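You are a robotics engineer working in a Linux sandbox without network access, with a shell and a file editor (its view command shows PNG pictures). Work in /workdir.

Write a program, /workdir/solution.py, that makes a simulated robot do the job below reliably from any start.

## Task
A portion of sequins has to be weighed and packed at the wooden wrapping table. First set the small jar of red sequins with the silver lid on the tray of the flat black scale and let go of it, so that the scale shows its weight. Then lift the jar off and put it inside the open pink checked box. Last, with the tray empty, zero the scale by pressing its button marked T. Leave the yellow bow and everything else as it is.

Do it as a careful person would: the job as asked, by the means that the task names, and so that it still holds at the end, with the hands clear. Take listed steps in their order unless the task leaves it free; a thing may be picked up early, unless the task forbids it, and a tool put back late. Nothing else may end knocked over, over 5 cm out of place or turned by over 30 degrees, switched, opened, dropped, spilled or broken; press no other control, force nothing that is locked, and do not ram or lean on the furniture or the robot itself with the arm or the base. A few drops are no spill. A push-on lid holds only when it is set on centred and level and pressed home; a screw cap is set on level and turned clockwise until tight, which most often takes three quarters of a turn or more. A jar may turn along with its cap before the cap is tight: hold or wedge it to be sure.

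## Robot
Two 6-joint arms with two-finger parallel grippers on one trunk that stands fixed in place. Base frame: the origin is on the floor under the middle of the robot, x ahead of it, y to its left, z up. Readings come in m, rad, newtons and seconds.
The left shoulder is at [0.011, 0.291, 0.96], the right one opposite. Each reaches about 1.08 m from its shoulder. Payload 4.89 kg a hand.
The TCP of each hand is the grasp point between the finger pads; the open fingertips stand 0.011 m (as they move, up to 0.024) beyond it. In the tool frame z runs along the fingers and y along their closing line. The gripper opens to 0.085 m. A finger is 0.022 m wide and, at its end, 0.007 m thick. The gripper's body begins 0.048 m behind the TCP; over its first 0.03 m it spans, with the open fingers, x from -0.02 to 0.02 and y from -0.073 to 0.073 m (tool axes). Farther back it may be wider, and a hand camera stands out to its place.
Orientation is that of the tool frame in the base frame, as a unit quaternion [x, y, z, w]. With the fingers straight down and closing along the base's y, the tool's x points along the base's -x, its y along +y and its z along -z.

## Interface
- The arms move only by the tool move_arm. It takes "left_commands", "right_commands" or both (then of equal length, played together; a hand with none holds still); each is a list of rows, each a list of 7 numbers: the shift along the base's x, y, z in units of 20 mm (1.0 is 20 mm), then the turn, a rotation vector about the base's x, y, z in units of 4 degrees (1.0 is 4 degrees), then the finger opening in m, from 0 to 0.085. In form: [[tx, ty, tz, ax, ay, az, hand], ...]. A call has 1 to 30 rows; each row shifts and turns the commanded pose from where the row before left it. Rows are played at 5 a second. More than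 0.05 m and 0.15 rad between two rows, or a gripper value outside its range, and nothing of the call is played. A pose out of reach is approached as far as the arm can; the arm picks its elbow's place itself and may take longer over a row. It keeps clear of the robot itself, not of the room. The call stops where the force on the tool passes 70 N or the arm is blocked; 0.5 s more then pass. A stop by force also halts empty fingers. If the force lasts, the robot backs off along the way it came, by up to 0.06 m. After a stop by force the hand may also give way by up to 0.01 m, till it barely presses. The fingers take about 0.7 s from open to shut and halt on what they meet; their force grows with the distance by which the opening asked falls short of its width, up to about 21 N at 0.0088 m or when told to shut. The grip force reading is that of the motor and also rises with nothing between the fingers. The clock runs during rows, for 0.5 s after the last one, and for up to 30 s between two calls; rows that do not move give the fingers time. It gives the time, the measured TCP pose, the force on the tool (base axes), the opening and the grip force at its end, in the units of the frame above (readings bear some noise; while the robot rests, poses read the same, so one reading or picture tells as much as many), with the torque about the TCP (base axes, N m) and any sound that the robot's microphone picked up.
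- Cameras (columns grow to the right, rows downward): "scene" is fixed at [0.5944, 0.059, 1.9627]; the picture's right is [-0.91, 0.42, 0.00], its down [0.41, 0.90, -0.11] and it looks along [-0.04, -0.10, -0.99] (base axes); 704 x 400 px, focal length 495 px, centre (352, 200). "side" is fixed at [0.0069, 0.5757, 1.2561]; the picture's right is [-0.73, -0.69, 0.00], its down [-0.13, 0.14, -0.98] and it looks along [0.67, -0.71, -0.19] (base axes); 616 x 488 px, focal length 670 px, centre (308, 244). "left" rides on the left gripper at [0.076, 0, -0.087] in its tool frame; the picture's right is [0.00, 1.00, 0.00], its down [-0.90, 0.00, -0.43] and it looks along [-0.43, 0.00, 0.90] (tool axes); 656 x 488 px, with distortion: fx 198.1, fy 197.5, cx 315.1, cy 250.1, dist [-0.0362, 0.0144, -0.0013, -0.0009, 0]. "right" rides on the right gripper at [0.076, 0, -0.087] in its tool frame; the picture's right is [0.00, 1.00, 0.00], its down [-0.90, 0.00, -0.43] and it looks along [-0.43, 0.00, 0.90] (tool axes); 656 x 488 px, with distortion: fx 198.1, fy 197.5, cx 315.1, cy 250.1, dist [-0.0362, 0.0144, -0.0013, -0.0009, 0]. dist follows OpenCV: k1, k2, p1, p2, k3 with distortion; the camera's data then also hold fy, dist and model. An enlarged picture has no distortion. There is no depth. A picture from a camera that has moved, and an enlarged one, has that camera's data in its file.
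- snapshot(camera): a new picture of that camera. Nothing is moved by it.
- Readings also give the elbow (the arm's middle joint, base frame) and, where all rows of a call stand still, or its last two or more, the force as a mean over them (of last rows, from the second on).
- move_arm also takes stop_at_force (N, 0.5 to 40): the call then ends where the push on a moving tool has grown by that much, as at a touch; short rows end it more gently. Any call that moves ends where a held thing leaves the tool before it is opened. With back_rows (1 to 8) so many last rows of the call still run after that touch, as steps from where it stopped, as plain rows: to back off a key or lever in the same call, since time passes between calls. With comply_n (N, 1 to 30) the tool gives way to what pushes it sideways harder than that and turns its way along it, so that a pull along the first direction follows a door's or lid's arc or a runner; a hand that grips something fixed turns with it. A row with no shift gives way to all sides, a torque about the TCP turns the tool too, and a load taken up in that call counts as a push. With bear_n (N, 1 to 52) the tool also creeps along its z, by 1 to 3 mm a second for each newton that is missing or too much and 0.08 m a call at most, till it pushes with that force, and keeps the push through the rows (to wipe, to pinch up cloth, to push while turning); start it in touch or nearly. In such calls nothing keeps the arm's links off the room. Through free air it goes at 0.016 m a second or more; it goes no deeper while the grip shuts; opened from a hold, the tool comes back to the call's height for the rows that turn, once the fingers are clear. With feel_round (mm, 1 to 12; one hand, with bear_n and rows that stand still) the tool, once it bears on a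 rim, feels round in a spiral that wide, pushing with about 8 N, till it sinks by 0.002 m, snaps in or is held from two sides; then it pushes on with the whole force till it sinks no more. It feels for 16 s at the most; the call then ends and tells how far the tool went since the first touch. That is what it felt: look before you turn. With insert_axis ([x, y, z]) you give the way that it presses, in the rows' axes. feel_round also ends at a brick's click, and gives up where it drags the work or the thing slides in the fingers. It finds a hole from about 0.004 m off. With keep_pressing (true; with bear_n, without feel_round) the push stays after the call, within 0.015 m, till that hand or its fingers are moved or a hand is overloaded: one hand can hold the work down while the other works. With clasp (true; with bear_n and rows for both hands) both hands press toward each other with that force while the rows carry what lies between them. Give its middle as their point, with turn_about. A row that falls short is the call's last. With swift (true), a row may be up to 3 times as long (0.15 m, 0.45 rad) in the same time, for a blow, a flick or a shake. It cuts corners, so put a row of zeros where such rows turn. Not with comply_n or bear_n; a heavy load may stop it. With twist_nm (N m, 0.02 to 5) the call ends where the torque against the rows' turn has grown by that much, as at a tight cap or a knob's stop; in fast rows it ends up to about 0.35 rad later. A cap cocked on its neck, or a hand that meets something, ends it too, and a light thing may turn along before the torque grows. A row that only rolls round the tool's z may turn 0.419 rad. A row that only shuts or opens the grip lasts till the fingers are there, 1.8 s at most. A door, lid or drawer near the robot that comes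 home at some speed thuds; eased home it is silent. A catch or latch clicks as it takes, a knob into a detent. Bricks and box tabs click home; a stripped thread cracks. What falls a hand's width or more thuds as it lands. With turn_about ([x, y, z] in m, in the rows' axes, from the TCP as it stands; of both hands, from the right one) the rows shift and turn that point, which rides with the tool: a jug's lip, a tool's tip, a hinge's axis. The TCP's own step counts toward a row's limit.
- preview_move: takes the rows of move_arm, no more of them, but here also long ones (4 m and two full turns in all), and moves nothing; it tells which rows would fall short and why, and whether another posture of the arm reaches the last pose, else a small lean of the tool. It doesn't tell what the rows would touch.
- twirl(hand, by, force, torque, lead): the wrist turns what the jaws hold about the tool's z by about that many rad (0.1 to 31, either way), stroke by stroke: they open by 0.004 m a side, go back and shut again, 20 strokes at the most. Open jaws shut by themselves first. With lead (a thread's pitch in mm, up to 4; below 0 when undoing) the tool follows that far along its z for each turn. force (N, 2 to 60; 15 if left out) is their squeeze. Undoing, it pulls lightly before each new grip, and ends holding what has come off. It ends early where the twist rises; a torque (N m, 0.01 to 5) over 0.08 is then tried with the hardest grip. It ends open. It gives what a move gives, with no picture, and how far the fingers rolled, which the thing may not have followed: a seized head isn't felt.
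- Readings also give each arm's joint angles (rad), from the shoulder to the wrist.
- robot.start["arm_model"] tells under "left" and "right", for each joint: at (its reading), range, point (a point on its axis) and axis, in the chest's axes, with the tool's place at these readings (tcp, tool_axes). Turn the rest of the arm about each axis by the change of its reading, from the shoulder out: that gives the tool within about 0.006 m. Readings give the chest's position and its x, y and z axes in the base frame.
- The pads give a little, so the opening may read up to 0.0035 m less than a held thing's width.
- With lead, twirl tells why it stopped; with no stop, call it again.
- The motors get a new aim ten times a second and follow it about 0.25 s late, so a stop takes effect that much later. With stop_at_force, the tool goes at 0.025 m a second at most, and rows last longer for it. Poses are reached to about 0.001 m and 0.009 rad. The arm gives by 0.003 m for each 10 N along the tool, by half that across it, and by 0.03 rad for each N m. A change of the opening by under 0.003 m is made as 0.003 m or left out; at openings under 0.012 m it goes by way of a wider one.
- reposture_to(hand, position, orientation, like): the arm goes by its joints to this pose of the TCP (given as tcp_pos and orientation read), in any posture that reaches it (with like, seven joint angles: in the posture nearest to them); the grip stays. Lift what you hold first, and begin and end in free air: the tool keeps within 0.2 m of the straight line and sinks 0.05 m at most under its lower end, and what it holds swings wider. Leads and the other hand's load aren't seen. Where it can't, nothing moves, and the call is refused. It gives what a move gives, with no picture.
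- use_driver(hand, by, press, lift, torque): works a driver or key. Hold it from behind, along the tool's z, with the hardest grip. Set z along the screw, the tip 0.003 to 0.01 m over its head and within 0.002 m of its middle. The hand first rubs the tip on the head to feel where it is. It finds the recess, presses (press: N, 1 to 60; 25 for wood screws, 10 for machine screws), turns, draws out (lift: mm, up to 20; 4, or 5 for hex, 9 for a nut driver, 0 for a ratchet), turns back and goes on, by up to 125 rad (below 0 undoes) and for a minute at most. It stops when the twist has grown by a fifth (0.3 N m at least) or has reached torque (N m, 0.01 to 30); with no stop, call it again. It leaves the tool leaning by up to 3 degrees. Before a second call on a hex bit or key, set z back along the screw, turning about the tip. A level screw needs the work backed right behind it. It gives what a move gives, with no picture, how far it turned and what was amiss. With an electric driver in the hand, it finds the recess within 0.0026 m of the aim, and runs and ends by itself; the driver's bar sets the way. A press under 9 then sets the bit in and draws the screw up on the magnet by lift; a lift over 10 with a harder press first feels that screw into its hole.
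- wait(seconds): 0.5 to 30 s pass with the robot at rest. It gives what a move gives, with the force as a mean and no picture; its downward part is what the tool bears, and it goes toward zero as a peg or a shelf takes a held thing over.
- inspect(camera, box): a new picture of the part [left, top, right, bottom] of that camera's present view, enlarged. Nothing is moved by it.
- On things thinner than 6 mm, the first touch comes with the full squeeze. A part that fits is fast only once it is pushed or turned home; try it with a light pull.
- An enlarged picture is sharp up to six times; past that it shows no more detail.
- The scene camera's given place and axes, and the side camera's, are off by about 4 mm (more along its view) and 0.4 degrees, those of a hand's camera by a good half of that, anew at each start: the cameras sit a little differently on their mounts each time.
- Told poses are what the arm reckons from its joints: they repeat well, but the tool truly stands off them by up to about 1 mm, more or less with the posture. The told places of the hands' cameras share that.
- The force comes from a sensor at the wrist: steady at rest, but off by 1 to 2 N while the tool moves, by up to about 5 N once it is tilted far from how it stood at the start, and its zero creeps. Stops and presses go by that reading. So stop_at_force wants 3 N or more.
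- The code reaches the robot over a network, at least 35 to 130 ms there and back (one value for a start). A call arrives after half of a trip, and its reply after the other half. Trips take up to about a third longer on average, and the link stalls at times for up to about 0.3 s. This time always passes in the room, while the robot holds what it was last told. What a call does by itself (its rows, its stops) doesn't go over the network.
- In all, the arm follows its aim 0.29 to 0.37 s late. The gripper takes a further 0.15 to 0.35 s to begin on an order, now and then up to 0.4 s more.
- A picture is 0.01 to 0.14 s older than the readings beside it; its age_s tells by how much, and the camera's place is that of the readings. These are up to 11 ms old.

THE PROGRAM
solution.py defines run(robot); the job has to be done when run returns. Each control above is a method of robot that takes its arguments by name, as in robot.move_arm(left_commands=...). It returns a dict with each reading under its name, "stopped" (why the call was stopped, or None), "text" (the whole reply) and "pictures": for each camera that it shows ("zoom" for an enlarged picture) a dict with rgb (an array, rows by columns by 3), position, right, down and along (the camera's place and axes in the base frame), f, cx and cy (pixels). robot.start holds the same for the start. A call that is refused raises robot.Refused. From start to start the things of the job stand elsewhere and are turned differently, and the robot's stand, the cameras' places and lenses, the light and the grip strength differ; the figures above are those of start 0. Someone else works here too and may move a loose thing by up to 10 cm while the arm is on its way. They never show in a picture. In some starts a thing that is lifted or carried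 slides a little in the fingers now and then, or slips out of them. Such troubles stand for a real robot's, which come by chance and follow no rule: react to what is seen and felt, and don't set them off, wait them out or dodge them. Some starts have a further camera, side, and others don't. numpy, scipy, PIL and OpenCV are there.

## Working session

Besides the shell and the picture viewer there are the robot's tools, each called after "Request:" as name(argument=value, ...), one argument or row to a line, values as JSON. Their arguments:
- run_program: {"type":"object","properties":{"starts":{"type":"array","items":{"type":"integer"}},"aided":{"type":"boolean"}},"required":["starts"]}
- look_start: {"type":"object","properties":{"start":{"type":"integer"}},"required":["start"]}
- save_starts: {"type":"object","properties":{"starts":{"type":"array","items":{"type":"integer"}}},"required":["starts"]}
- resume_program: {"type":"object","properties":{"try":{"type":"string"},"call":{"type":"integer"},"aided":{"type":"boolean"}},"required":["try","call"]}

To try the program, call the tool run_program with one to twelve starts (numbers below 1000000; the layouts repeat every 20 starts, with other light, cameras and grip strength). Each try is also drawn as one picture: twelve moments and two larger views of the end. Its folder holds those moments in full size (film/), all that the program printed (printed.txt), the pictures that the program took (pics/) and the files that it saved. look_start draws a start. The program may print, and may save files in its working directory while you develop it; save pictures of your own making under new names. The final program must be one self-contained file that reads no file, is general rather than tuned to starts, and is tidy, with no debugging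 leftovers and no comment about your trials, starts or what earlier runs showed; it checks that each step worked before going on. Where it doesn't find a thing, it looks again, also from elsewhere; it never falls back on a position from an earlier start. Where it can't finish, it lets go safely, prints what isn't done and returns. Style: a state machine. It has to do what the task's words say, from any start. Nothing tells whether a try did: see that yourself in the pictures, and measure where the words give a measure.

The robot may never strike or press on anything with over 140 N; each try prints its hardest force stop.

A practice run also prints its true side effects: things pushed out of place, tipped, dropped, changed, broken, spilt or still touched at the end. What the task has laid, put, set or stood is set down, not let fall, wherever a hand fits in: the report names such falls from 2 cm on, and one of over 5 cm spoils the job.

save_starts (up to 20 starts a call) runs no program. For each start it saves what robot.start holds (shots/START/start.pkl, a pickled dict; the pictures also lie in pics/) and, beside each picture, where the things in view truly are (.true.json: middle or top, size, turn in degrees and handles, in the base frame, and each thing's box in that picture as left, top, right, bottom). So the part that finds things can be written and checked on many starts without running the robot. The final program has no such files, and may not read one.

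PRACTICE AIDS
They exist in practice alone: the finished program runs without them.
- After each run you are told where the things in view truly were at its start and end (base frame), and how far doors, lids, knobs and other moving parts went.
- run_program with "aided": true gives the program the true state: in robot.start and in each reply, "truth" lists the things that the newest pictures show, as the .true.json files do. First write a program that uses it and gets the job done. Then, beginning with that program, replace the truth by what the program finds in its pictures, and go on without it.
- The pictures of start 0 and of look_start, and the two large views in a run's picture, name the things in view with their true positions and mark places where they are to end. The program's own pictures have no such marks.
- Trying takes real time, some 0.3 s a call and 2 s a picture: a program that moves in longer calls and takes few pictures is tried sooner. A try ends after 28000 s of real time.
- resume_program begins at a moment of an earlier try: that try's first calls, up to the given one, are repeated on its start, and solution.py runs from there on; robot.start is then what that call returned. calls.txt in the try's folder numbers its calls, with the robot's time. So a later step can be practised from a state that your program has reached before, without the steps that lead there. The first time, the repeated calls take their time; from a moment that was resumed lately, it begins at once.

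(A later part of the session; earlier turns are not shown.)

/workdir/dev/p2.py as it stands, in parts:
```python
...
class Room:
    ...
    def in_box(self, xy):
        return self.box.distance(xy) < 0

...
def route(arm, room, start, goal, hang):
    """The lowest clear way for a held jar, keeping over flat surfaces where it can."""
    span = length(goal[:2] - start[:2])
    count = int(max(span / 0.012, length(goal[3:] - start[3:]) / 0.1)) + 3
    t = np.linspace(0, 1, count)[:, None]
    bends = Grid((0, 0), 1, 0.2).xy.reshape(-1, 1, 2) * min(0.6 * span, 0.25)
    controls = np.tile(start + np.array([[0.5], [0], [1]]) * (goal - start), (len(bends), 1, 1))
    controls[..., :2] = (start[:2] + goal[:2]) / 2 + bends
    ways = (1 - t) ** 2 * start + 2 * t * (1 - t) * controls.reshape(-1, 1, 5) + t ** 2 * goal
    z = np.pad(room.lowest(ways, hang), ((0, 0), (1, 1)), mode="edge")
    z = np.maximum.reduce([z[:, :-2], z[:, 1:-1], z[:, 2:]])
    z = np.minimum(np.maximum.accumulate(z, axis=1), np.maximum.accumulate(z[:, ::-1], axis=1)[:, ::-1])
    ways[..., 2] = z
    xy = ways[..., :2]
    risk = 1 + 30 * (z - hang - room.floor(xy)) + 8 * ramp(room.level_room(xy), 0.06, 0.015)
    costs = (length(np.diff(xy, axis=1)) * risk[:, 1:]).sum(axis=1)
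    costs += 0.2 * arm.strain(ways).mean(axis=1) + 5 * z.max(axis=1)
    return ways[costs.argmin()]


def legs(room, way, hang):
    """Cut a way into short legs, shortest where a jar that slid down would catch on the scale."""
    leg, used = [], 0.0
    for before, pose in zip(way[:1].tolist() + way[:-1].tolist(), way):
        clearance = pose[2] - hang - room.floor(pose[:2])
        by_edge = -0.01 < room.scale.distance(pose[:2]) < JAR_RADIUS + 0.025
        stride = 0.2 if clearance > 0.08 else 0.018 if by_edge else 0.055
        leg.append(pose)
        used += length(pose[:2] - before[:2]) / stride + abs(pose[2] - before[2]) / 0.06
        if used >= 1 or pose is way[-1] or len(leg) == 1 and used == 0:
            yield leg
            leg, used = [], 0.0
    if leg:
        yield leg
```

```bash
    def read_display(self):
        """Whether the scale shows a weight, by the hand's camera or the scene's; None if unreadable."""
        for camera in (self.hand, "scene"):
            if camera == "scene":
                self.body.park(self.hand)
            view = self.body.look(camera)
            if find_display(view, self.room.scale)[0] > 0.2:
                close = self.body.zoom(camera, view, self.room.scale.point(DISPLAY_AT), TRAY, 0.05)
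                weight = shows_weight(close, self.room.scale)
                if weight is not None:
                    return weight
        return None

    def let_go(self):
        """Put a held jar down where it is and take the hands away."""
        body, hand = self.body, self.hand
        try:
            if self.holding:
                body.feel_down(hand, at_height(body.pose(hand), TABLE + SHUT_TIPS), SHUT, 4.5)
                body.fingers(hand, OPEN)
            body.park(hand, *PARKED)
        except self.refused as reason:
            print("Could not take the hands away:", reason)


def run(robot):
    Job(robot).run()
E
cat > dev/wrap.py <<'E'


# ---- development wrapper ----
import pickle as _pickle, traceback as _tb, time as _time
_plain_run = run
_trace = []
def _say(*a): _trace.append(' '.join(str(x) for x in a))
np.set_printoptions(precision=3, suppress=True, linewidth=200)
class _Proxy:
    def __init__(self, robot):
        self._r = robot; self.start = robot.start; self.Refused = robot.Refused
        self.log = []; self.truth = {}; self._note('start', {}, robot.start)
    def _note(self, name, kw, r):
        e = {k: v for k, v in r.items() if k != 'pictures'}
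        e['pictures'] = {c: dict(p, rgb=cv2.imencode('.png', p['rgb'])[1]) for c, p in r.get('pictures', {}).items()}
        for t in r.get('truth') or []:
            if t['name'] in ('sequin jar', 'bow box', 'postal scale tare button'):
                old = self.truth.get(t['name']); self.truth[t['name']] = t
                if old and t['name'] != 'sequin jar' and np.linalg.norm(np.subtract(old['centre'], t['centre'])) > 0.004:
                    _say('   ## moved', t['name'], old['centre'], t['centre'])
        self.log.append((name, kw, e))
        if name in ('move_arm', 'wait'):
            h = 'right' if 'right_commands' in kw else 'left'
            j = self.truth.get('sequin jar', {})
            _say('   #%d %s t=%.1f %s n=%d p=%s op=%s F=%s %s %s %s' % (len(self.log) - 1, name[:4], r['time'], h[0], len(kw.get(h + '_commands', [])), r[h + '_tcp_pos'], r[h + '_opening'], r[h + '_ft_force'], (j.get('centre'), j.get('tilt')) if j else '', r.get('heard', ''), (r['stopped'] or '')[:90]))
    def __getattr__(self, name):
        def call(**kw):
            r = getattr(self._r, name)(**kw); self._note(name, kw, r); return r
        return call
def _spy(name, show):
    f = globals()[name]
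    def g(*a, **k):
        r = f(*a, **k); t = show(r, a)
        if t: _say('      ', name, t)
        return r
    globals()[name] = g
_spy('standing_jar', lambda r, a: '%.2f %s' % (r[0], r[1].xy))
_spy('lying_jar', lambda r, a: '%.2f %s %.0f' % (r[0], r[1].xy, np.degrees(r[1].heading)))
_spy('best_lid', lambda r, a: a[2] != 0.008 and '%.2f %s' % r)
_spy('bare_share', lambda r, a: r > 0.07 and '%s %.2f hand=%s' % (a[0].name, r, a[1].on_hand))
_spy('refine_block', lambda r, a: '%s %.3f %.3f %.1f' % (a[0].name, r.x, r.y, np.degrees(r.yaw)))
_spy('shows_weight', lambda r, a: str(r))
_spy('find_button', lambda r, a: str(r))
_spy('route', lambda r, a: 'to %s zmax %.3f n=%d strain %.1f' % (r[-1], r[:, 2].max(), len(r), a[0].strain(r).max()))
_states = []
def _state(name):
    f = getattr(Job, name)
    def g(self):
        _say('==', name, 'jar', self.jar, 'slide %.3f' % self.slide, self.plan if name == 'approach' else '')
        _states.append(name[:3] + ('*' if name == 'carry' and self.slide else '') + ('L' if name == 'approach' and self.jar.heading is not None else ''))
        return f(self)
    g.__name__ = name; setattr(Job, name, g)
for _n in 'survey decide approach grasp carry set_down withdraw weigh tare finish'.split(): _state(_n)
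def run(robot):
    p = _Proxy(robot)
    try:
        _plain_run(p)
    except Exception:
        _say(_tb.format_exc()); print(_tb.format_exc()[-600:])
    finally:
        print(' '.join(s for s in _states if s != 'dec'))
        open('trace.txt', 'w').write('\n'.join(_trace) + '\n')
        _pickle.dump(p.log, open('log.pkl', 'wb'))
E
cat > dev/build.sh <<'E'
#!/bin/bash
cd /workdir; cat dev/p0.py dev/p1.py dev/p2.py dev/p3.py > dev/main.py
cp dev/main.py solution.py
for x in "$@"; do cat dev/$x.py >> solution.py; done
python3 -c "import ast;ast.parse(open('solution.py').read())" && wc -l solution.py
E
chmod +x dev/build.sh; dev/build.sh wrap
cat > dev/t_plan.py <<'E'
from data import *
g=code('p0','p1','p2','p3'); globals().update(g)
import time
np.set_printoptions(precision=3,suppress=True,linewidth=200)
ims=[]
for n in range(20):
    s,T=shot(n); P=Picture(s['pictures']['scene'])
    jar=find_jar(P,None,(0.7,0),(0.19,0.55),True); e=np.array(T['sequin jar']['centre'][:2])-jar.xy
    P=Picture(P.data,shift=e); jar=Jar(jar.xy+e,None); f=find_front(P)
    box=refine_block(BOX,[P],search_block(BOX,P,f)); sc=facing(refine_block(SCALE,[P],search_block(SCALE,P,f)),[P])
    cl=find_clutter(P,f,[(box,BOX_RIM),(sc,TRAY),(Rect(*jar.xy,0,(JAR_HEIGHT,)*2),TRAY+JAR_HEIGHT)])
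    class R: start=s; Refused=Exception
    J=Job(R); J.room=Room(f,box,sc,cl); J.jar=jar
    im=np.uint8(P.sample(WORK.xy,TABLE)[0]); im[cl]=(0,0,255); im=cv2.resize(im,None,fx=1.25,fy=1.25)
    out=''
    for w in (False,True):
        J.weighed=w; t=time.time(); p=J.make_plan(); J.hand=p.hand
        way=route(J.arms[p.hand],J.room,p.grip,p.goal,STANDING_GRIP); L=list(legs(J.room,way,STANDING_GRIP))
        out+=' | %s c%.1f t%.0f y%.0f>%.0f zmax %.3f legs %d st %.1f'%(p.hand[0],p.cost,np.degrees(p.grip[4]),np.degrees(p.grip[3]),np.degrees(p.goal[3]),way[:,2].max(),len(L),J.arms[p.hand].strain(way).max())
        for q in way:
            c=((q[:2]-WORK.origin)/WORK.step*1.25)[::-1].astype(int); k=int(np.clip((q[2]-0.92)/0.16*255,0,255)); cv2.circle(im,tuple(map(int,c)),2,(k,255-k,0),-1)
        for l in L:
            c=((l[-1][:2]-WORK.origin)/WORK.step*1.25)[::-1].astype(int); cv2.circle(im,tuple(map(int,c)),4,(255,255,255),1)
        J.jar=Jar(p.goal[:2],None)
    print(n,out,'%.2fs'%(time.time()-t)); cv2.putText(im,str(n),(4,20),0,0.7,(0,255,0),2); ims.append(im)
cv2.imwrite('dev/m1.png',np.vstack([np.hstack(ims[i:i+4]) for i in range(0,20,4)])[:,:,::-1])
E
python3 dev/t_plan.py
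```

```text
1150 solution.py
0  | l c0.0 t0 y0>0 zmax 0.951 legs 9 st 0.0 | r c1.0 t24 y-110>-150 zmax 1.077 legs 10 st 0.0 0.10s
1  | l c0.8 t0 y-40>-40 zmax 0.947 legs 9 st 0.0 | r c0.9 t24 y-110>-110 zmax 1.077 legs 11 st 0.0 0.10s
2  | l c0.0 t0 y0>0 zmax 0.947 legs 7 st 0.0 | l c1.5 t34 y60>120 zmax 1.077 legs 12 st 0.0 0.12s
3  | l c0.1 t0 y50>50 zmax 0.947 legs 6 st 0.0 | l c0.9 t24 y50>100 zmax 1.077 legs 10 st 0.0 0.09s
4  | l c0.5 t0 y-100>-100 zmax 0.947 legs 7 st 0.0 | r c1.0 t24 y-110>-150 zmax 1.077 legs 12 st 0.0 0.10s
5  | l c0.0 t0 y0>0 zmax 0.947 legs 7 st 0.0 | l c1.2 t34 y60>90 zmax 1.077 legs 13 st 0.0 0.11s
6  | l c0.0 t0 y0>0 zmax 0.947 legs 7 st 0.0 | l c0.4 t12 y0>70 zmax 1.077 legs 11 st 0.0 0.09s
7  | l c0.0 t0 y0>0 zmax 0.947 legs 7 st 0.0 | l c0.3 t12 y0>50 zmax 1.077 legs 11 st 0.0 0.08s
8  | l c0.4 t0 y-30>-30 zmax 0.947 legs 6 st 0.0 | r c1.3 t34 y-110>-40 zmax 1.077 legs 11 st 0.0 0.09s
9  | l c0.1 t0 y-70>-70 zmax 0.947 legs 7 st 0.0 | l c0.4 t12 y0>70 zmax 1.077 legs 11 st 0.0 0.09s
10  | l c0.0 t0 y0>0 zmax 0.947 legs 7 st 0.0 | l c1.2 t24 y50>-200 zmax 1.077 legs 13 st 0.2 0.11s
11  | l c0.0 t0 y0>0 zmax 0.947 legs 8 st 0.0 | l c0.5 t12 y0>130 zmax 1.077 legs 11 st 0.0 0.10s
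12  | l c0.1 t0 y-50>-50 zmax 0.947 legs 7 st 0.0 | l c0.4 t12 y0>80 zmax 1.077 legs 9 st 0.0 0.10s
13  | l c0.0 t0 y0>0 zmax 0.947 legs 6 st 0.0 | r c1.2 t34 y-110>-110 zmax 1.077 legs 12 st 0.0 0.10s
14  | l c0.0 t0 y0>0 zmax 0.947 legs 8 st 0.0 | r c1.7 t34 y-120>-140 zmax 1.077 legs 12 st 0.0 0.10s
15  | l c0.1 t0 y-80>-80 zmax 0.947 legs 7 st 0.0 | l c0.5 t12 y0>120 zmax 1.077 legs 10 st 0.0 0.08s
16  | l c2.0 t24 y80>80 zmax 0.947 legs 8 st 0.0 | r c1.1 t34 y-110>-130 zmax 1.077 legs 12 st 0.0 0.11s
17  | l c0.1 t0 y40>40 zmax 0.947 legs 6 st 0.0 | r c1.0 t24 y-110>-160 zmax 1.077 legs 11 st 0.0 0.09s
18  | l c0.0 t0 y0>0 zmax 0.947 legs 9 st 0.0 | l c1.2 t24 y-50>-180 zmax 1.077 legs 12 st 0.1 0.09s
19  | l c0.8 t34 y70>70 zmax 0.947 legs 7 st 0.0 | l c0.5 t12 y0>-160 zmax 1.077 legs 10 st 0.0 0.08s
```

View /workdir/dev/m1.png

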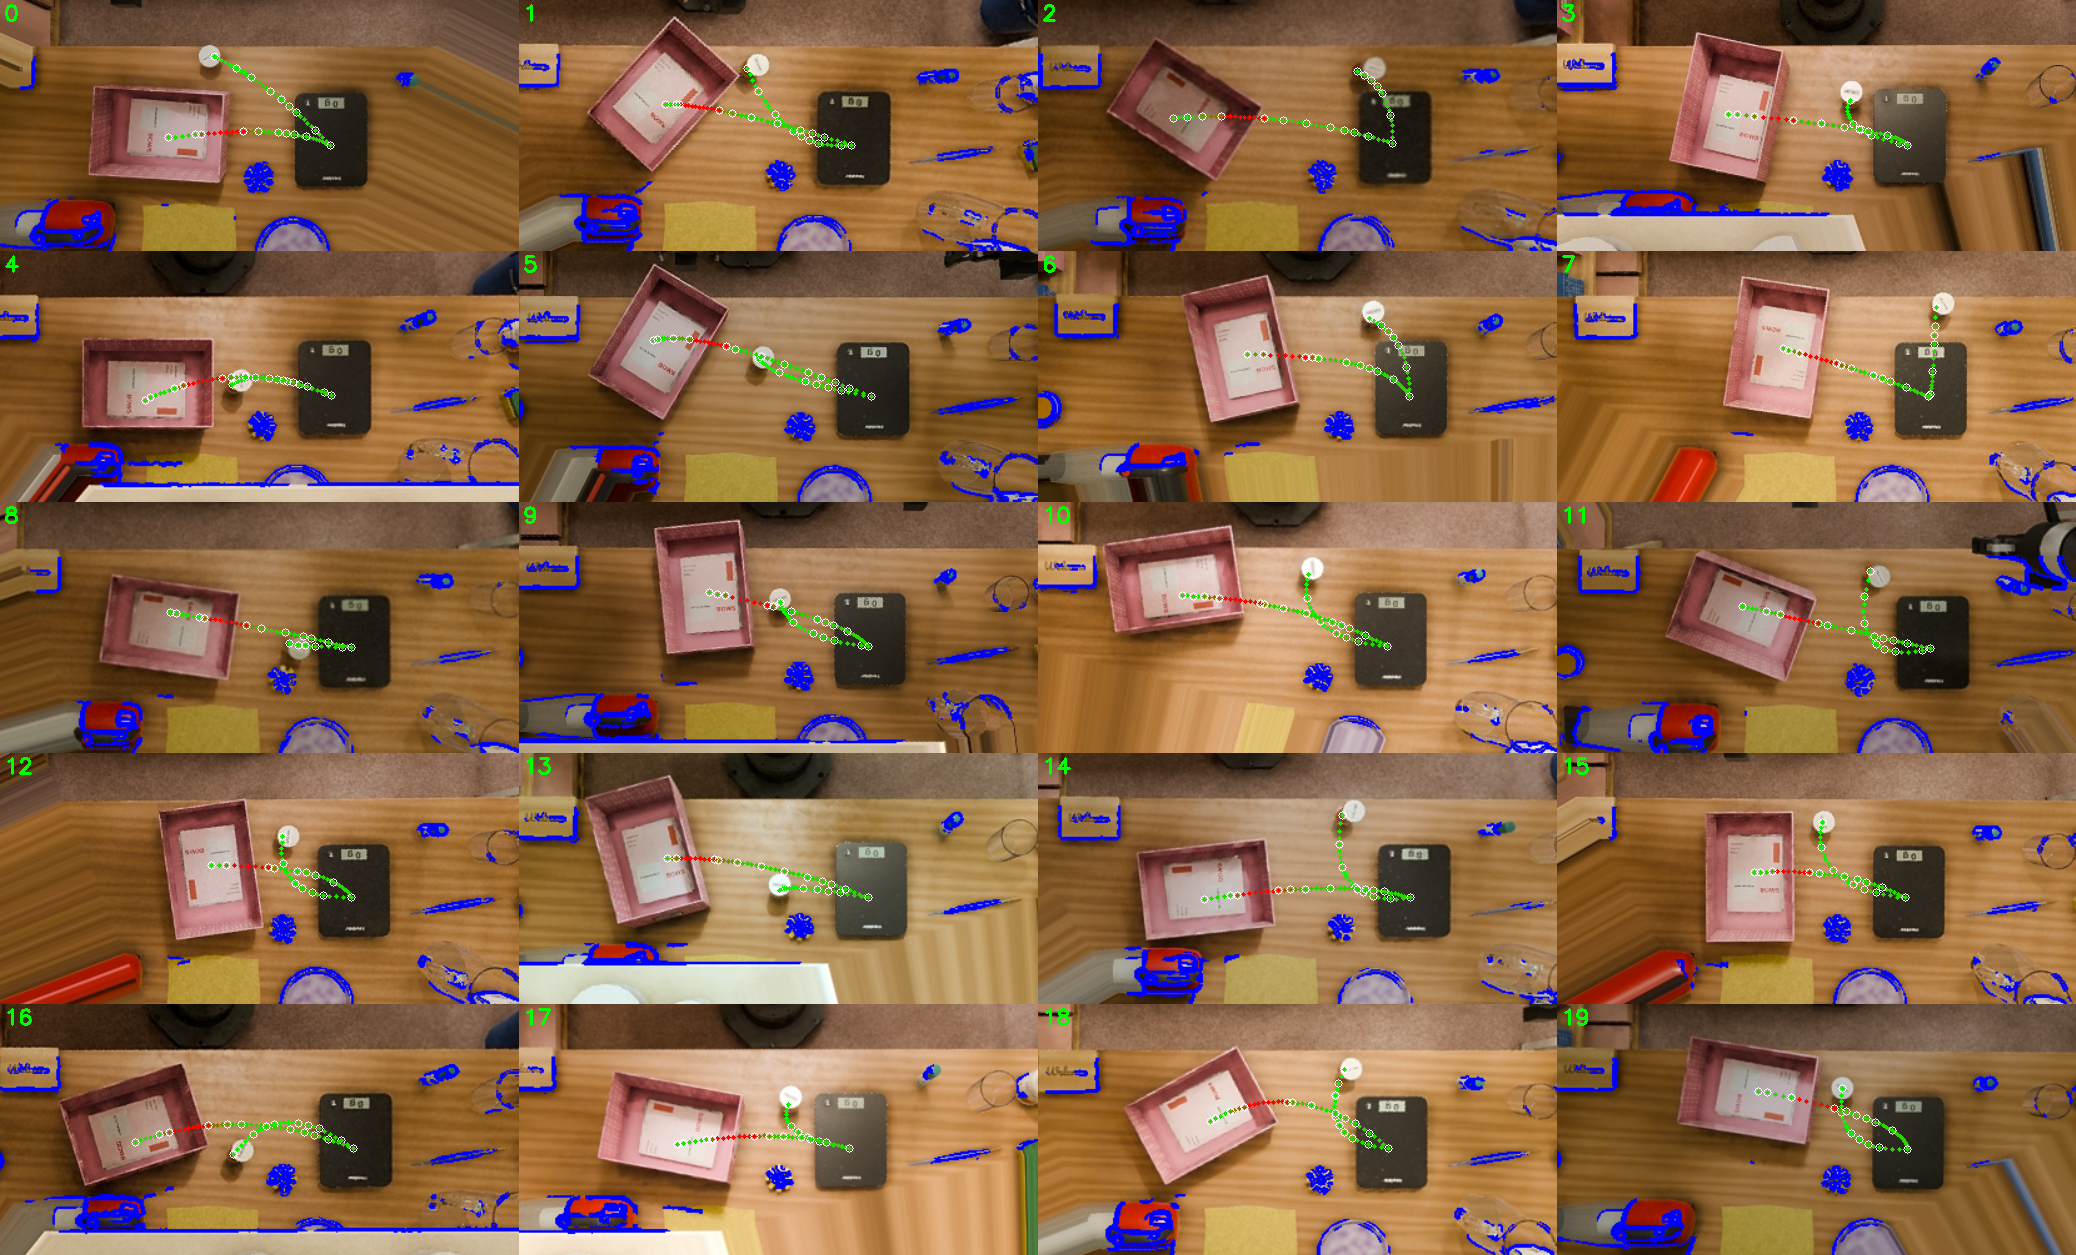

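```bash
cd /workdir && python3 - <<'E'
s=open('dev/p2.py').read()
s=s.replace('''    ways[..., 2] = z
    xy = ways[..., :2]
''','''    xy = ways[..., :2]
    z = ways[..., 2] = np.where(room.in_box(xy), z.max(axis=1, keepdims=True), z)
''')
s=s.replace('''    leg, used = [], 0.0
    for before, pose in zip(way[:1].tolist() + way[:-1].tolist(), way):''','''    yield [way[0]]
    leg, used = [], 0.0
    for before, pose in zip(way, way[1:]):''')
s=s.replace("if used >= 1 or pose is way[-1] or len(leg) == 1 and used == 0:","if used >= 1:")
open('dev/p2.py','w').write(s)
E
dev/build.sh wrap
```

```text
1151 solution.py
```

Request:
run_program(
  starts=[3,4,16],
  aided=true,
)

```text
start 3: the program ran to its end; ended at 111 s after 106 calls; force stops 0; side effects: none; picture: runs/007_start3/film.png
truly, at the start (base frame, m): sequin jar middle [0.66, 0.083, 0.912], turned -100.0 degrees; postal scale pan top [0.768, 0.22, 0.898], turned -90.0 degrees; bow box middle [0.702, -0.185, 0.935], turned 78.0 degrees; postal scale tare button middle [0.664, 0.165, 0.899], slid to -0.0 (shut 0.0, open 0.002); envelope middle [0.705, -0.185, 0.889], turned 77.0 degrees; envelope middle [0.702, -0.181, 0.885], turned 78.0 degrees; glue stick middle [0.61, 0.39, 0.928], turned 90.0 degrees
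truly, at the end (base frame, m): sequin jar middle [0.703, -0.21, 0.923], turned -54.0 degrees; postal scale pan top [0.768, 0.22, 0.898], turned -90.0 degrees; bow box middle [0.702, -0.185, 0.935], turned 78.0 degrees; postal scale tare button middle [0.664, 0.165, 0.899], slid to -0.0 (shut 0.0, open 0.002); glue stick middle [0.61, 0.39, 0.928], turned 90.0 degrees; wooden plaque middle [0.58, -0.55, 0.889], turned 90.0 degrees; brush glass middle [0.65, 0.53, 0.926], turned 90.0 degrees; paste jar middle [0.63, 0.65, 0.931], turned 90.0 degrees; paint bottle middle [0.404, -0.857, 1.249], turned 179.0 degrees; paint bottle middle [0.463, -0.852, 1.249], turned 179.0 degrees; paint bottle middle [0.518, -0.861, 1.249], turned -173.0 degrees
truly, parts that move: postal scale tare button slides from 0 (shut) to 2 (open) mm: -0 at the start, -0 to 1.7 on the way, -0 at the end; rivets drawer slides from 0 (shut) to 105 (open) mm: 0 at the start, 0 to 0 on the way, 0 at the end; spare keys drawer slides from 0 (shut) to 105 (open) mm: 0 at the start, 0 to 0 on the way, 0 at the end; clips drawer slides from 0 (shut) to 105 (open) mm: 0 at the start, 0 to 0 on the way, 0 at the end; pegs drawer slides from 0 (shut) to 105 (open) mm: 0 at the start, 0 to 0 on the way, 0 at the end; chains drawer slides from 0 (shut) to 105 (open) mm: -0 at the start, -0 to -0 on the way, -0 at the end; dowels drawer slides from 0 (shut) to 105 (open) mm: 0 at the start, 0 to 0 on the way, 0 at the end; corks drawer slides from 0 (shut) to 105 (open) mm: 0 at the start, 0 to 0 on the way, 0 at the end
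Jar weighed and packed, scale zeroed.
sur app app gra car set wit wei app gra car car* set wit app gra car set wit tar fin

start 4: the program ran to its end; ended at 112 s after 95 calls; force stops 0; side effects: none; picture: runs/007_start4/film.png
truly, at the start (base frame, m): sequin jar middle [0.741, -0.062, 0.912], turned -176.0 degrees; postal scale pan top [0.768, 0.17, 0.898], turned -90.0 degrees; bow box middle [0.752, -0.273, 0.935], turned 0.0 degrees; postal scale tare button middle [0.664, 0.115, 0.899], slid to -0.0 (shut 0.0, open 0.002)
truly, at the end (base frame, m): sequin jar middle [0.781, -0.279, 0.923], turned 146.0 degrees; postal scale pan top [0.768, 0.17, 0.898], turned -90.0 degrees; bow box middle [0.752, -0.273, 0.935], turned 0.0 degrees; postal scale tare button middle [0.664, 0.115, 0.899], slid to -0.0 (shut 0.0, open 0.002); lid middle [0.63, 0.6, 0.979], turned 90.0 degrees; glue stick middle [0.61, 0.34, 0.928], turned 90.0 degrees; brush glass middle [0.65, 0.48, 0.926], turned 90.0 degrees; wooden plaque middle [0.58, -0.6, 0.889], turned 90.0 degrees; paste jar middle [0.63, 0.6, 0.931], turned 90.0 degrees
truly, parts that move: postal scale tare button slides from 0 (shut) to 2 (open) mm: -0 at the start, -0 to 1.6 on the way, -0 at the end; spare keys drawer slides from 0 (shut) to 105 (open) mm: 0 at the start, 0 to 0 on the way, 0 at the end; staples drawer slides from 0 (shut) to 105 (open) mm: 0 at the start, 0 to 0 on the way, 0 at the end; rivets drawer slides from 0 (shut) to 105 (open) mm: 0 at the start, 0 to 0 on the way, 0 at the end; screw eyes drawer slides from 0 (shut) to 105 (open) mm: 0 at the start, 0 to 0 on the way, 0 at the end; clips drawer slides from 0 (shut) to 105 (open) mm: 0 at the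 start, 0 to 0 on the way, 0 at the end; hearts drawer slides from 0 (shut) to 105 (open) mm: -0 at the start, -0 to -0 on the way, -0 at the end; pegs drawer slides from 0 (shut) to 105 (open) mm: 0 at the start, 0 to 0 on the way, 0 at the end
Jar weighed and packed, scale zeroed.
sur app app gra car set wit wei app gra car set wit tar fin

start 16: the program ran to its end; ended at 161 s after 127 calls; force stops 0; side effects: none; picture: runs/007_start16/film.png
truly, at the start (base frame, m): sequin jar middle [0.78, -0.06, 0.912], turned 155.0 degrees; postal scale pan top [0.768, 0.22, 0.898], turned -90.0 degrees; bow box middle [0.727, -0.305, 0.935], turned 17.0 degrees; postal scale tare button middle [0.664, 0.165, 0.899], slid to -0.0 (shut 0.0, open 0.002); glue stick middle [0.61, 0.39, 0.928], turned 90.0 degrees
truly, at the end (base frame, m): sequin jar middle [0.752, -0.296, 0.923], turned 138.0 degrees; postal scale pan top [0.768, 0.22, 0.898], turned -90.0 degrees; bow box middle [0.727, -0.305, 0.935], turned 17.0 degrees; postal scale tare button middle [0.664, 0.165, 0.899], slid to -0.0 (shut 0.0, open 0.002); glue stick middle [0.61, 0.39, 0.928], turned 90.0 degrees; wooden plaque middle [0.58, -0.55, 0.889], turned 90.0 degrees; lid middle [0.63, 0.65, 0.979], turned 90.0 degrees; brush glass middle [0.65, 0.53, 0.926], turned 90.0 degrees; paste jar middle [0.63, 0.65, 0.931], turned 90.0 degrees; paint bottle middle [0.404, -0.857, 1.249], turned 179.0 degrees; paint bottle middle [0.464, -0.852, 1.249], turned 179.0 degrees; paint bottle middle [0.518, -0.861, 1.249], turned -173.0 degrees
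truly, parts that move: postal scale tare button slides from 0 (shut) to 2 (open) mm: -0 at the start, -0 to 1.6 on the way, -0 at the end; spare keys drawer slides from 0 (shut) to 105 (open) mm: 0 at the start, 0 to 0 on the way, 0 at the end; hearts drawer slides from 0 (shut) to 105 (open) mm: -0 at the start, -0 to -0 on the way, -0 at the end; staples drawer slides from 0 (shut) to 105 (open) mm: 0 at the start, 0 to 0 on the way, 0 at the end; pom poms drawer slides from 0 (shut) to 105 (open) mm: 0 at the start, 0 to 0 on the way, 0 at the end; screw eyes drawer slides from 0 (shut) to 105 (open) mm: 0 at the start, 0 to 0 on the way, 0 at the end; rivets drawer slides from 0 (shut) to 105 (open) mm: 0 at the start, 0 to 0 on the way, 0 at the end; clips drawer slides from 0 (shut) to 105 (open) mm: 0 at the start, 0 to 0 on the way, 0 at the end
Jar weighed and packed, scale zeroed.
sur app app gra car car* set wit app gra car car* set wit app gra car set wit wei app gra car set wit tar fin
```

```bash
cd /workdir; ls runs; cat runs/007_start3/trace.txt | head -150; wc -l dev/p*.py
```

```text
002_start0
003_start0
006_start1
006_start14
006_start16
006_start2
006_start3
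006_start4
007_start16
007_start3
007_start4
== survey jar None slide 0.000 
   #1 move t=2.8 l n=10 p=[0.4003, 0.4601, 1.1598] op=0.0852 F=[0.6, -0.3, 1.0] ([0.66, 0.083, 0.912], 0)  
   #2 move t=5.4 r n=10 p=[0.3994, -0.4601, 1.16] op=0.0852 F=[0.8, 0.4, -0.4] ([0.66, 0.083, 0.912], 0)  
   #4 move t=9.2 l n=15 p=[0.5799, 0.0, 1.2495] op=0.0852 F=[-0.9, 0.5, 0.9] ([0.66, 0.083, 0.912], 0)  
       refine_block box 0.697 -0.176 78.2
       refine_block box 0.708 -0.183 77.8
       refine_block scale 0.751 0.232 0.5
       refine_block scale 0.761 0.219 0.0
       standing_jar 0.76 [0.67  0.082]
== decide jar Jar(xy=array([0.67 , 0.082]), heading=None) slide 0.000 
== approach jar Jar(xy=array([0.67 , 0.082]), heading=None) slide 0.000 Plan(cost=np.float64(0.08742318675375546), hand='left', grip=array([0.67 , 0.082, 0.917, 0.873, 0.   ]), goal=array([0.779, 0.219, 0.935, 0.873, 0.   ]))
   #6 move t=12.8 l n=11 p=[0.6692, 0.082, 1.0072] op=0.0852 F=[-0.3, 0.4, 1.9] ([0.66, 0.083, 0.912], 0)  
       standing_jar 0.82 [0.66  0.086]
== decide jar Jar(xy=array([0.66 , 0.086]), heading=None) slide 0.000 
== approach jar Jar(xy=array([0.66 , 0.086]), heading=None) slide 0.000 Plan(cost=np.float64(0.0001704848607679832), hand='left', grip=array([0.66 , 0.086, 0.917, 0.873, 0.   ]), goal=array([0.779, 0.219, 0.935, 0.873, 0.   ]))
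   #8 move t=14.0 l n=1 p=[0.6596, 0.0864, 1.0075] op=0.0852 F=[0.2, 0.0, -0.1] ([0.66, 0.083, 0.912], 0)  
       standing_jar 0.82 [0.66  0.086]
   #10 move t=15.4 l n=2 p=[0.6595, 0.0858, 0.9665] op=0.0852 F=[0.9, 0.0, 1.0] ([0.66, 0.083, 0.912], 0)  
       standing_jar 0.82 [0.66  0.085]
== grasp jar Jar(xy=array([0.66 , 0.085]), heading=None) slide 0.000 
   #12 move t=16.5 l n=1 p=[0.6596, 0.0849, 0.9674] op=0.0852 F=[0.4, 0.2, 0.5] ([0.66, 0.083, 0.912], 0)  
   #13 move t=19.6 l n=12 p=[0.6595, 0.0848, 0.9163] op=0.0852 F=[-0.1, 0.3, 1.2] ([0.66, 0.083, 0.912], 0)  
       best_lid 0.79 [0.66  0.086 0.945]
   #15 move t=22.0 l n=2 p=[0.6596, 0.0849, 0.9166] op=0.0476 F=[-0.3, 0.4, 1.7] ([0.659, 0.084, 0.912], 0)  
       best_lid 0.76 [0.659 0.086 0.946]
== carry jar Jar(xy=array([0.66 , 0.085]), heading=None) slide 0.000 
       route to [ 0.779  0.219  0.947  0.873 -0.005] zmax 0.947 n=17 strain 0.0
   #17 move t=23.1 l n=1 p=[0.66, 0.0849, 0.9291] op=0.0476 F=[-0.7, 0.6, -0.1] ([0.659, 0.084, 0.924], 1)  
       best_lid 0.76 [0.659 0.086 0.958]
   #19 move t=25.1 l n=6 p=[0.7138, 0.0844, 0.9293] op=0.0476 F=[-0.2, 0.2, -0.3] ([0.713, 0.083, 0.925], 0)  
       best_lid 0.74 [0.713 0.085 0.958]
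   #21 move t=26.4 l n=2 p=[0.7294, 0.0985, 0.9471] op=0.0476 F=[-0.1, 0.0, 0.1] ([0.729, 0.097, 0.942], 0)  
       best_lid 0.71 [0.728 0.1   0.976]
   #23 move t=27.6 l n=2 p=[0.7449, 0.1179, 0.947] op=0.0476 F=[-0.2, 0.2, -0.6] ([0.744, 0.117, 0.942], 1)  
       best_lid 0.73 [0.744 0.119 0.976]
   #25 move t=28.8 l n=2 p=[0.7569, 0.1455, 0.9465] op=0.0476 F=[-0.2, -0.7, -0.6] ([0.756, 0.144, 0.942], 0)  
       best_lid 0.73 [0.756 0.146 0.975]
   #27 move t=30.2 l n=3 p=[0.7747, 0.1979, 0.9472] op=0.0476 F=[-0.1, 0.0, 1.0] ([0.774, 0.197, 0.943], 0)  
       best_lid 0.70 [0.774 0.199 0.976]
   #29 move t=31.3 l n=1 p=[0.7787, 0.2181, 0.9468] op=0.0476 F=[0.0, -0.3, 0.1] ([0.778, 0.217, 0.942], 0)  
       best_lid 0.71 [0.778 0.22  0.976]
== set_down jar Jar(xy=array([0.66 , 0.085]), heading=None) slide 0.000 
   #32 move t=33.2 l n=6 p=[0.7797, 0.2188, 0.9349] op=0.0476 F=[0.7, 0.0, 1.9] ([0.779, 0.218, 0.93], 0)  stopped in row 5 (left hand): the force on the tool changed by as much as was asked; the c
       best_lid 0.71 [0.779 0.22  0.964]
== withdraw jar Jar(xy=array([0.66 , 0.085]), heading=None) slide 0.000 
   #34 move t=34.8 l n=2 p=[0.7797, 0.2188, 0.9348] op=0.0852 F=[0.7, 0.2, 1.2] ([0.779, 0.217, 0.93], 0)  
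   #35 move t=36.6 l n=5 p=[0.7793, 0.2187, 1.0242] op=0.0852 F=[0.1, 0.9, 0.2] ([0.779, 0.217, 0.93], 0)  
       standing_jar 0.83 [0.778 0.219]
== decide jar Jar(xy=array([0.778, 0.219]), heading=None) slide 0.000 
== weigh jar Jar(xy=array([0.778, 0.219]), heading=None) slide 0.000 
   #37 wait t=40.0 l n=0 p=[0.7792, 0.2187, 1.0247] op=0.0852 F=[0.3, 0.6, 0.2] ([0.779, 0.217, 0.93], 0)  
       shows_weight True
== decide jar Jar(xy=array([0.778, 0.219]), heading=None) slide 0.000 
== approach jar Jar(xy=array([0.778, 0.219]), heading=None) slide 0.000 Plan(cost=np.float64(0.7893788580875907), hand='left', grip=array([0.778, 0.219, 0.935, 1.047, 0.419]), goal=array([ 0.703, -0.207,  0.928,  1.745,  0.419]))
   #40 move t=42.1 l n=6 p=[0.7775, 0.2185, 1.0253] op=0.0852 F=[0.4, -0.2, 0.4] ([0.779, 0.217, 0.93], 0)  
       standing_jar 0.86 [0.778 0.22 ]
   #42 move t=43.6 l n=2 p=[0.7778, 0.2203, 0.9847] op=0.0852 F=[0.2, 0.0, 0.5] ([0.779, 0.217, 0.93], 0)  
       standing_jar 0.83 [0.778 0.22 ]
== grasp jar Jar(xy=array([0.778, 0.22 ]), heading=None) slide 0.000 
   #44 move t=44.8 l n=1 p=[0.7781, 0.2199, 0.9851] op=0.0852 F=[0.4, 0.0, -0.2] ([0.779, 0.217, 0.93], 0)  
   #45 move t=47.9 l n=12 p=[0.7783, 0.2195, 0.9343] op=0.0852 F=[-0.3, 1.0, 0.7] ([0.779, 0.217, 0.93], 0)  
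       best_lid 0.82 [0.778 0.22  0.963]
   #47 move t=50.5 l n=2 p=[0.7782, 0.2195, 0.9345] op=0.0488 F=[-0.2, 0.8, 0.5] ([0.777, 0.218, 0.93], 0)  
       best_lid 0.73 [0.777 0.221 0.963]
== carry jar Jar(xy=array([0.778, 0.22 ]), heading=None) slide 0.000 
       route to [ 0.703 -0.207  1.077  1.745  0.413] zmax 1.077 n=39 strain 0.0
   #49 move t=51.6 l n=1 p=[0.7783, 0.2195, 0.9469] op=0.0488 F=[0.3, 0.1, -1.2] ([0.777, 0.218, 0.93], 0)  
       best_lid 0.74 [0.777 0.222 0.962]
== carry jar Jar(xy=array([0.778, 0.22 ]), heading=None) slide 0.014 
== set_down jar Jar(xy=array([0.778, 0.22 ]), heading=None) slide 0.014 
   #51 move t=52.9 l n=6 p=[0.7782, 0.2195, 0.947] op=0.0488 F=[0.2, 0.1, 0.4] ([0.777, 0.218, 0.93], 0)  stopped in row 3 (left hand): the force on the tool changed by as much as was asked; the c
       best_lid 0.73 [0.777 0.221 0.962]
== withdraw jar Jar(xy=array([0.778, 0.22 ]), heading=None) slide 0.014 
   #53 move t=54.7 l n=2 p=[0.7782, 0.2195, 0.947] op=0.0852 F=[0.2, -0.1, -0.4] ([0.777, 0.218, 0.93], 0)  
   #54 move t=56.2 l n=4 p=[0.7777, 0.2196, 1.0244] op=0.0852 F=[0.7, 0.8, 0.1] ([0.777, 0.218, 0.93], 0)  
       standing_jar 0.84 [0.776 0.221]
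== decide jar Jar(xy=array([0.776, 0.221]), heading=None) slide 0.014 
== approach jar Jar(xy=array([0.776, 0.221]), heading=None) slide 0.014 Plan(cost=np.float64(0.7727714668130307), hand='left', grip=array([0.776, 0.221, 0.935, 1.047, 0.419]), goal=array([ 0.703, -0.207,  0.928,  1.745,  0.419]))
   #56 move t=57.5 l n=1 p=[0.7764, 0.2199, 1.0257] op=0.0852 F=[0.9, 0.5, -0.4] ([0.777, 0.218, 0.93], 0)  
       standing_jar 0.85 [0.776 0.221]
   #58 move t=58.8 l n=2 p=[0.7758, 0.221, 0.9849] op=0.0852 F=[0.2, 0.7, 1.0] ([0.777, 0.218, 0.93], 0)  
       standing_jar 0.84 [0.777 0.221]
== grasp jar Jar(xy=array([0.777, 0.221]), heading=None) slide 0.014 
   #60 move t=60.1 l n=1 p=[0.7774, 0.2202, 0.985] op=0.0852 F=[0.8, 0.3, 0.9] ([0.777, 0.218, 0.93], 0)  
   #61 move t=63.1 l n=12 p=[0.7773, 0.2208, 0.9346] op=0.0852 F=[0.3, 0.6, 0.3] ([0.777, 0.218, 0.93], 0)  
       best_lid 0.82 [0.777 0.221 0.964]
   #63 move t=65.3 l n=2 p=[0.7773, 0.2205, 0.9349] op=0.0488 F=[0.2, 0.6, 0.4] ([0.776, 0.218, 0.93], 0)  
       best_lid 0.75 [0.776 0.222 0.962]
== carry jar Jar(xy=array([0.777, 0.221]), heading=None) slide 0.000 
       route to [ 0.703 -0.207  1.077  1.745  0.416] zmax 1.077 n=39 strain 0.0
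   #65 move t=66.5 l n=1 p=[0.7773, 0.2204, 0.9471] op=0.0488 F=[0.4, 1.4, -0.1] ([0.776, 0.218, 0.942], 0)  
       best_lid 0.74 [0.776 0.221 0.974]
       bare_share scale 0.07 hand=True
   #67 move t=68.2 l n=4 p=[0.7602, 0.1658, 0.947] op=0.0488 F=[0.7, 0.2, -1.8] ([0.76, 0.164, 0.942], 0)  
       best_lid 0.71 [0.758 0.166 0.976]
   #69 move t=69.4 l n=2 p=[0.7523, 0.14, 0.9468] op=0.0488 F=[0.5, 0.2, -1.0] ([0.752, 0.137, 0.942], 0)  
       best_lid 0.71 [0.75  0.14  0.976]
   #71 move t=70.6 l n=2 p=[0.7452, 0.114, 0.9463] op=0.0488 F=[0.6, 0.5, -0.4] ([0.745, 0.111, 0.942], 0)  
       best_lid 0.70 [0.743 0.114 0.973]
   #73 move t=71.9 l n=2 p=[0.738, 0.088, 0.9475] op=0.0488 F=[0.5, 0.6, -0.7] ([0.738, 0.086, 0.943], 0)  
       best_lid 0.70 [0.736 0.088 0.977]
   #75 move t=73.8 l n=5 p=[0.7237, 0.0275, 0.9469] op=0.0488 F=[-0.7, 1.1, -1.2] ([0.724, 0.025, 0.942], 0)  
       best_lid 0.71 [0.722 0.028 0.974]
   #77 move t=75.6 l n=5 p=[0.7131, -0.0293, 0.9466] op=0.0488 F=[-0.7, 0.7, -1.2] ([0.714, -0.032, 0.942], 0)  
       best_lid 0.76 [ 0.712 -0.03   0.976]
   #79 move t=77.7 l n=6 p=[0.7117, -0.0404, 1.0771] op=0.0488 F=[0.3, -0.2, -0.7] ([0.712, -0.043, 1.072], 0)  
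       best_lid 0.67 [ 0.71  -0.04   1.104]
   #82 move t=82.0 l n=17 p=[0.7019, -0.2074, 1.0769] op=0.0488 F=[-0.4, 0.3, -1.1] ([0.703, -0.21, 1.072], 0)  
       best_lid 0.66 [ 0.701 -0.208  1.106]
== set_down jar Jar(xy=array([0.777, 0.221]), heading=None) slide 0.000 
   #85 move t=88.9 l n=30 p=[0.7024, -0.2078, 0.945] op=0.0488 F=[-1.3, 0.1, -1.4] ([0.703, -0.21, 0.94], 0)  
   #86 move t=90.7 l n=7 p=[0.7024, -0.2077, 0.9279] op=0.0484 F=[-0.5, -0.5, 2.0] ([0.703, -0.21, 0.923], 0)  stopped in row 6 (left hand): the force on the tool changed by as much as was asked; the c
       best_lid 0.72 [ 0.7   -0.208  0.955]
== withdraw jar Jar(xy=array([0.777, 0.221]), heading=None) slide 0.000 
   #88 move t=92.7 l n=2 p=[0.7023, -0.2077, 0.9279] op=0.0852 F=[-0.6, -0.4, 0.8] ([0.703, -0.21, 0.923], 0)  
   #89 move t=94.4 l n=5 p=[0.7021, -0.2076, 1.0174] op=0.0852 F=[-0.6, 0.5, -0.7] ([0.703, -0.21, 0.923], 0)  
       standing_jar 0.56 [ 0.7   -0.209]
== decide jar Jar(xy=array([ 0.7  , -0.209]), heading=None) slide 0.000 
== tare jar Jar(xy=array([ 0.7  , -0.209]), heading=None) slide 0.000 
   #91 move t=98.8 l n=17 p=[0.6755, 0.165, 1.0145] op=0.0 F=[-0.5, 0.7, 1.1] ([0.703, -0.21, 0.923], 0)  
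       find_button [0.667 0.167]
   #94 move t=99.8 l n=1 p=[0.667, 0.1672, 0.9844] op=0.0 F=[0.6, -0.1, 0.9] ([0.703, -0.21, 0.923], 0)  
       find_button [0.667 0.167]
   #97 move t=101.5 l n=4 p=[0.6669, 0.168, 0.9357] op=0.0 F=[-0.1, -0.3, 1.0] ([0.703, -0.21, 0.923], 0)  
   #98 move t=103.3 l n=6 p=[0.6672, 0.1671, 0.9222] op=0.0 F=[0.5, 0.4, 3.0] ([0.703, -0.21, 0.923], 0) click stopped in row 6 (left hand): the force on the tool changed by as much as was asked; the c
   #99 move t=105.0 l n=5 p=[0.6668, 0.1672, 1.0037] op=0.0 F=[0.0, 0.5, 0.8] ([0.703, -0.21, 0.923], 0)  
   #100 wait t=107.0 l n=0 p=[0.6668, 0.1671, 1.0038] op=0.0 F=[0.1, 0.3, 1.2] ([0.703, -0.21, 0.923], 0)  
   #102 move t=110.6 l n=14 p=[0.3997, 0.4596, 1.1599] op=0.0848 F=[0.6, -0.5, 0.7] ([0.703, -0.21, 0.923], 0)  
       shows_weight None
== finish jar Jar(xy=array([ 0.7  , -0.209]), heading=None) slide 0.000 
       standing_jar 0.68 [ 0.71  -0.211]
   36 dev/p0.py
  391 dev/p1.py
  224 dev/p2.py
  437 dev/p3.py
 1088 total
```

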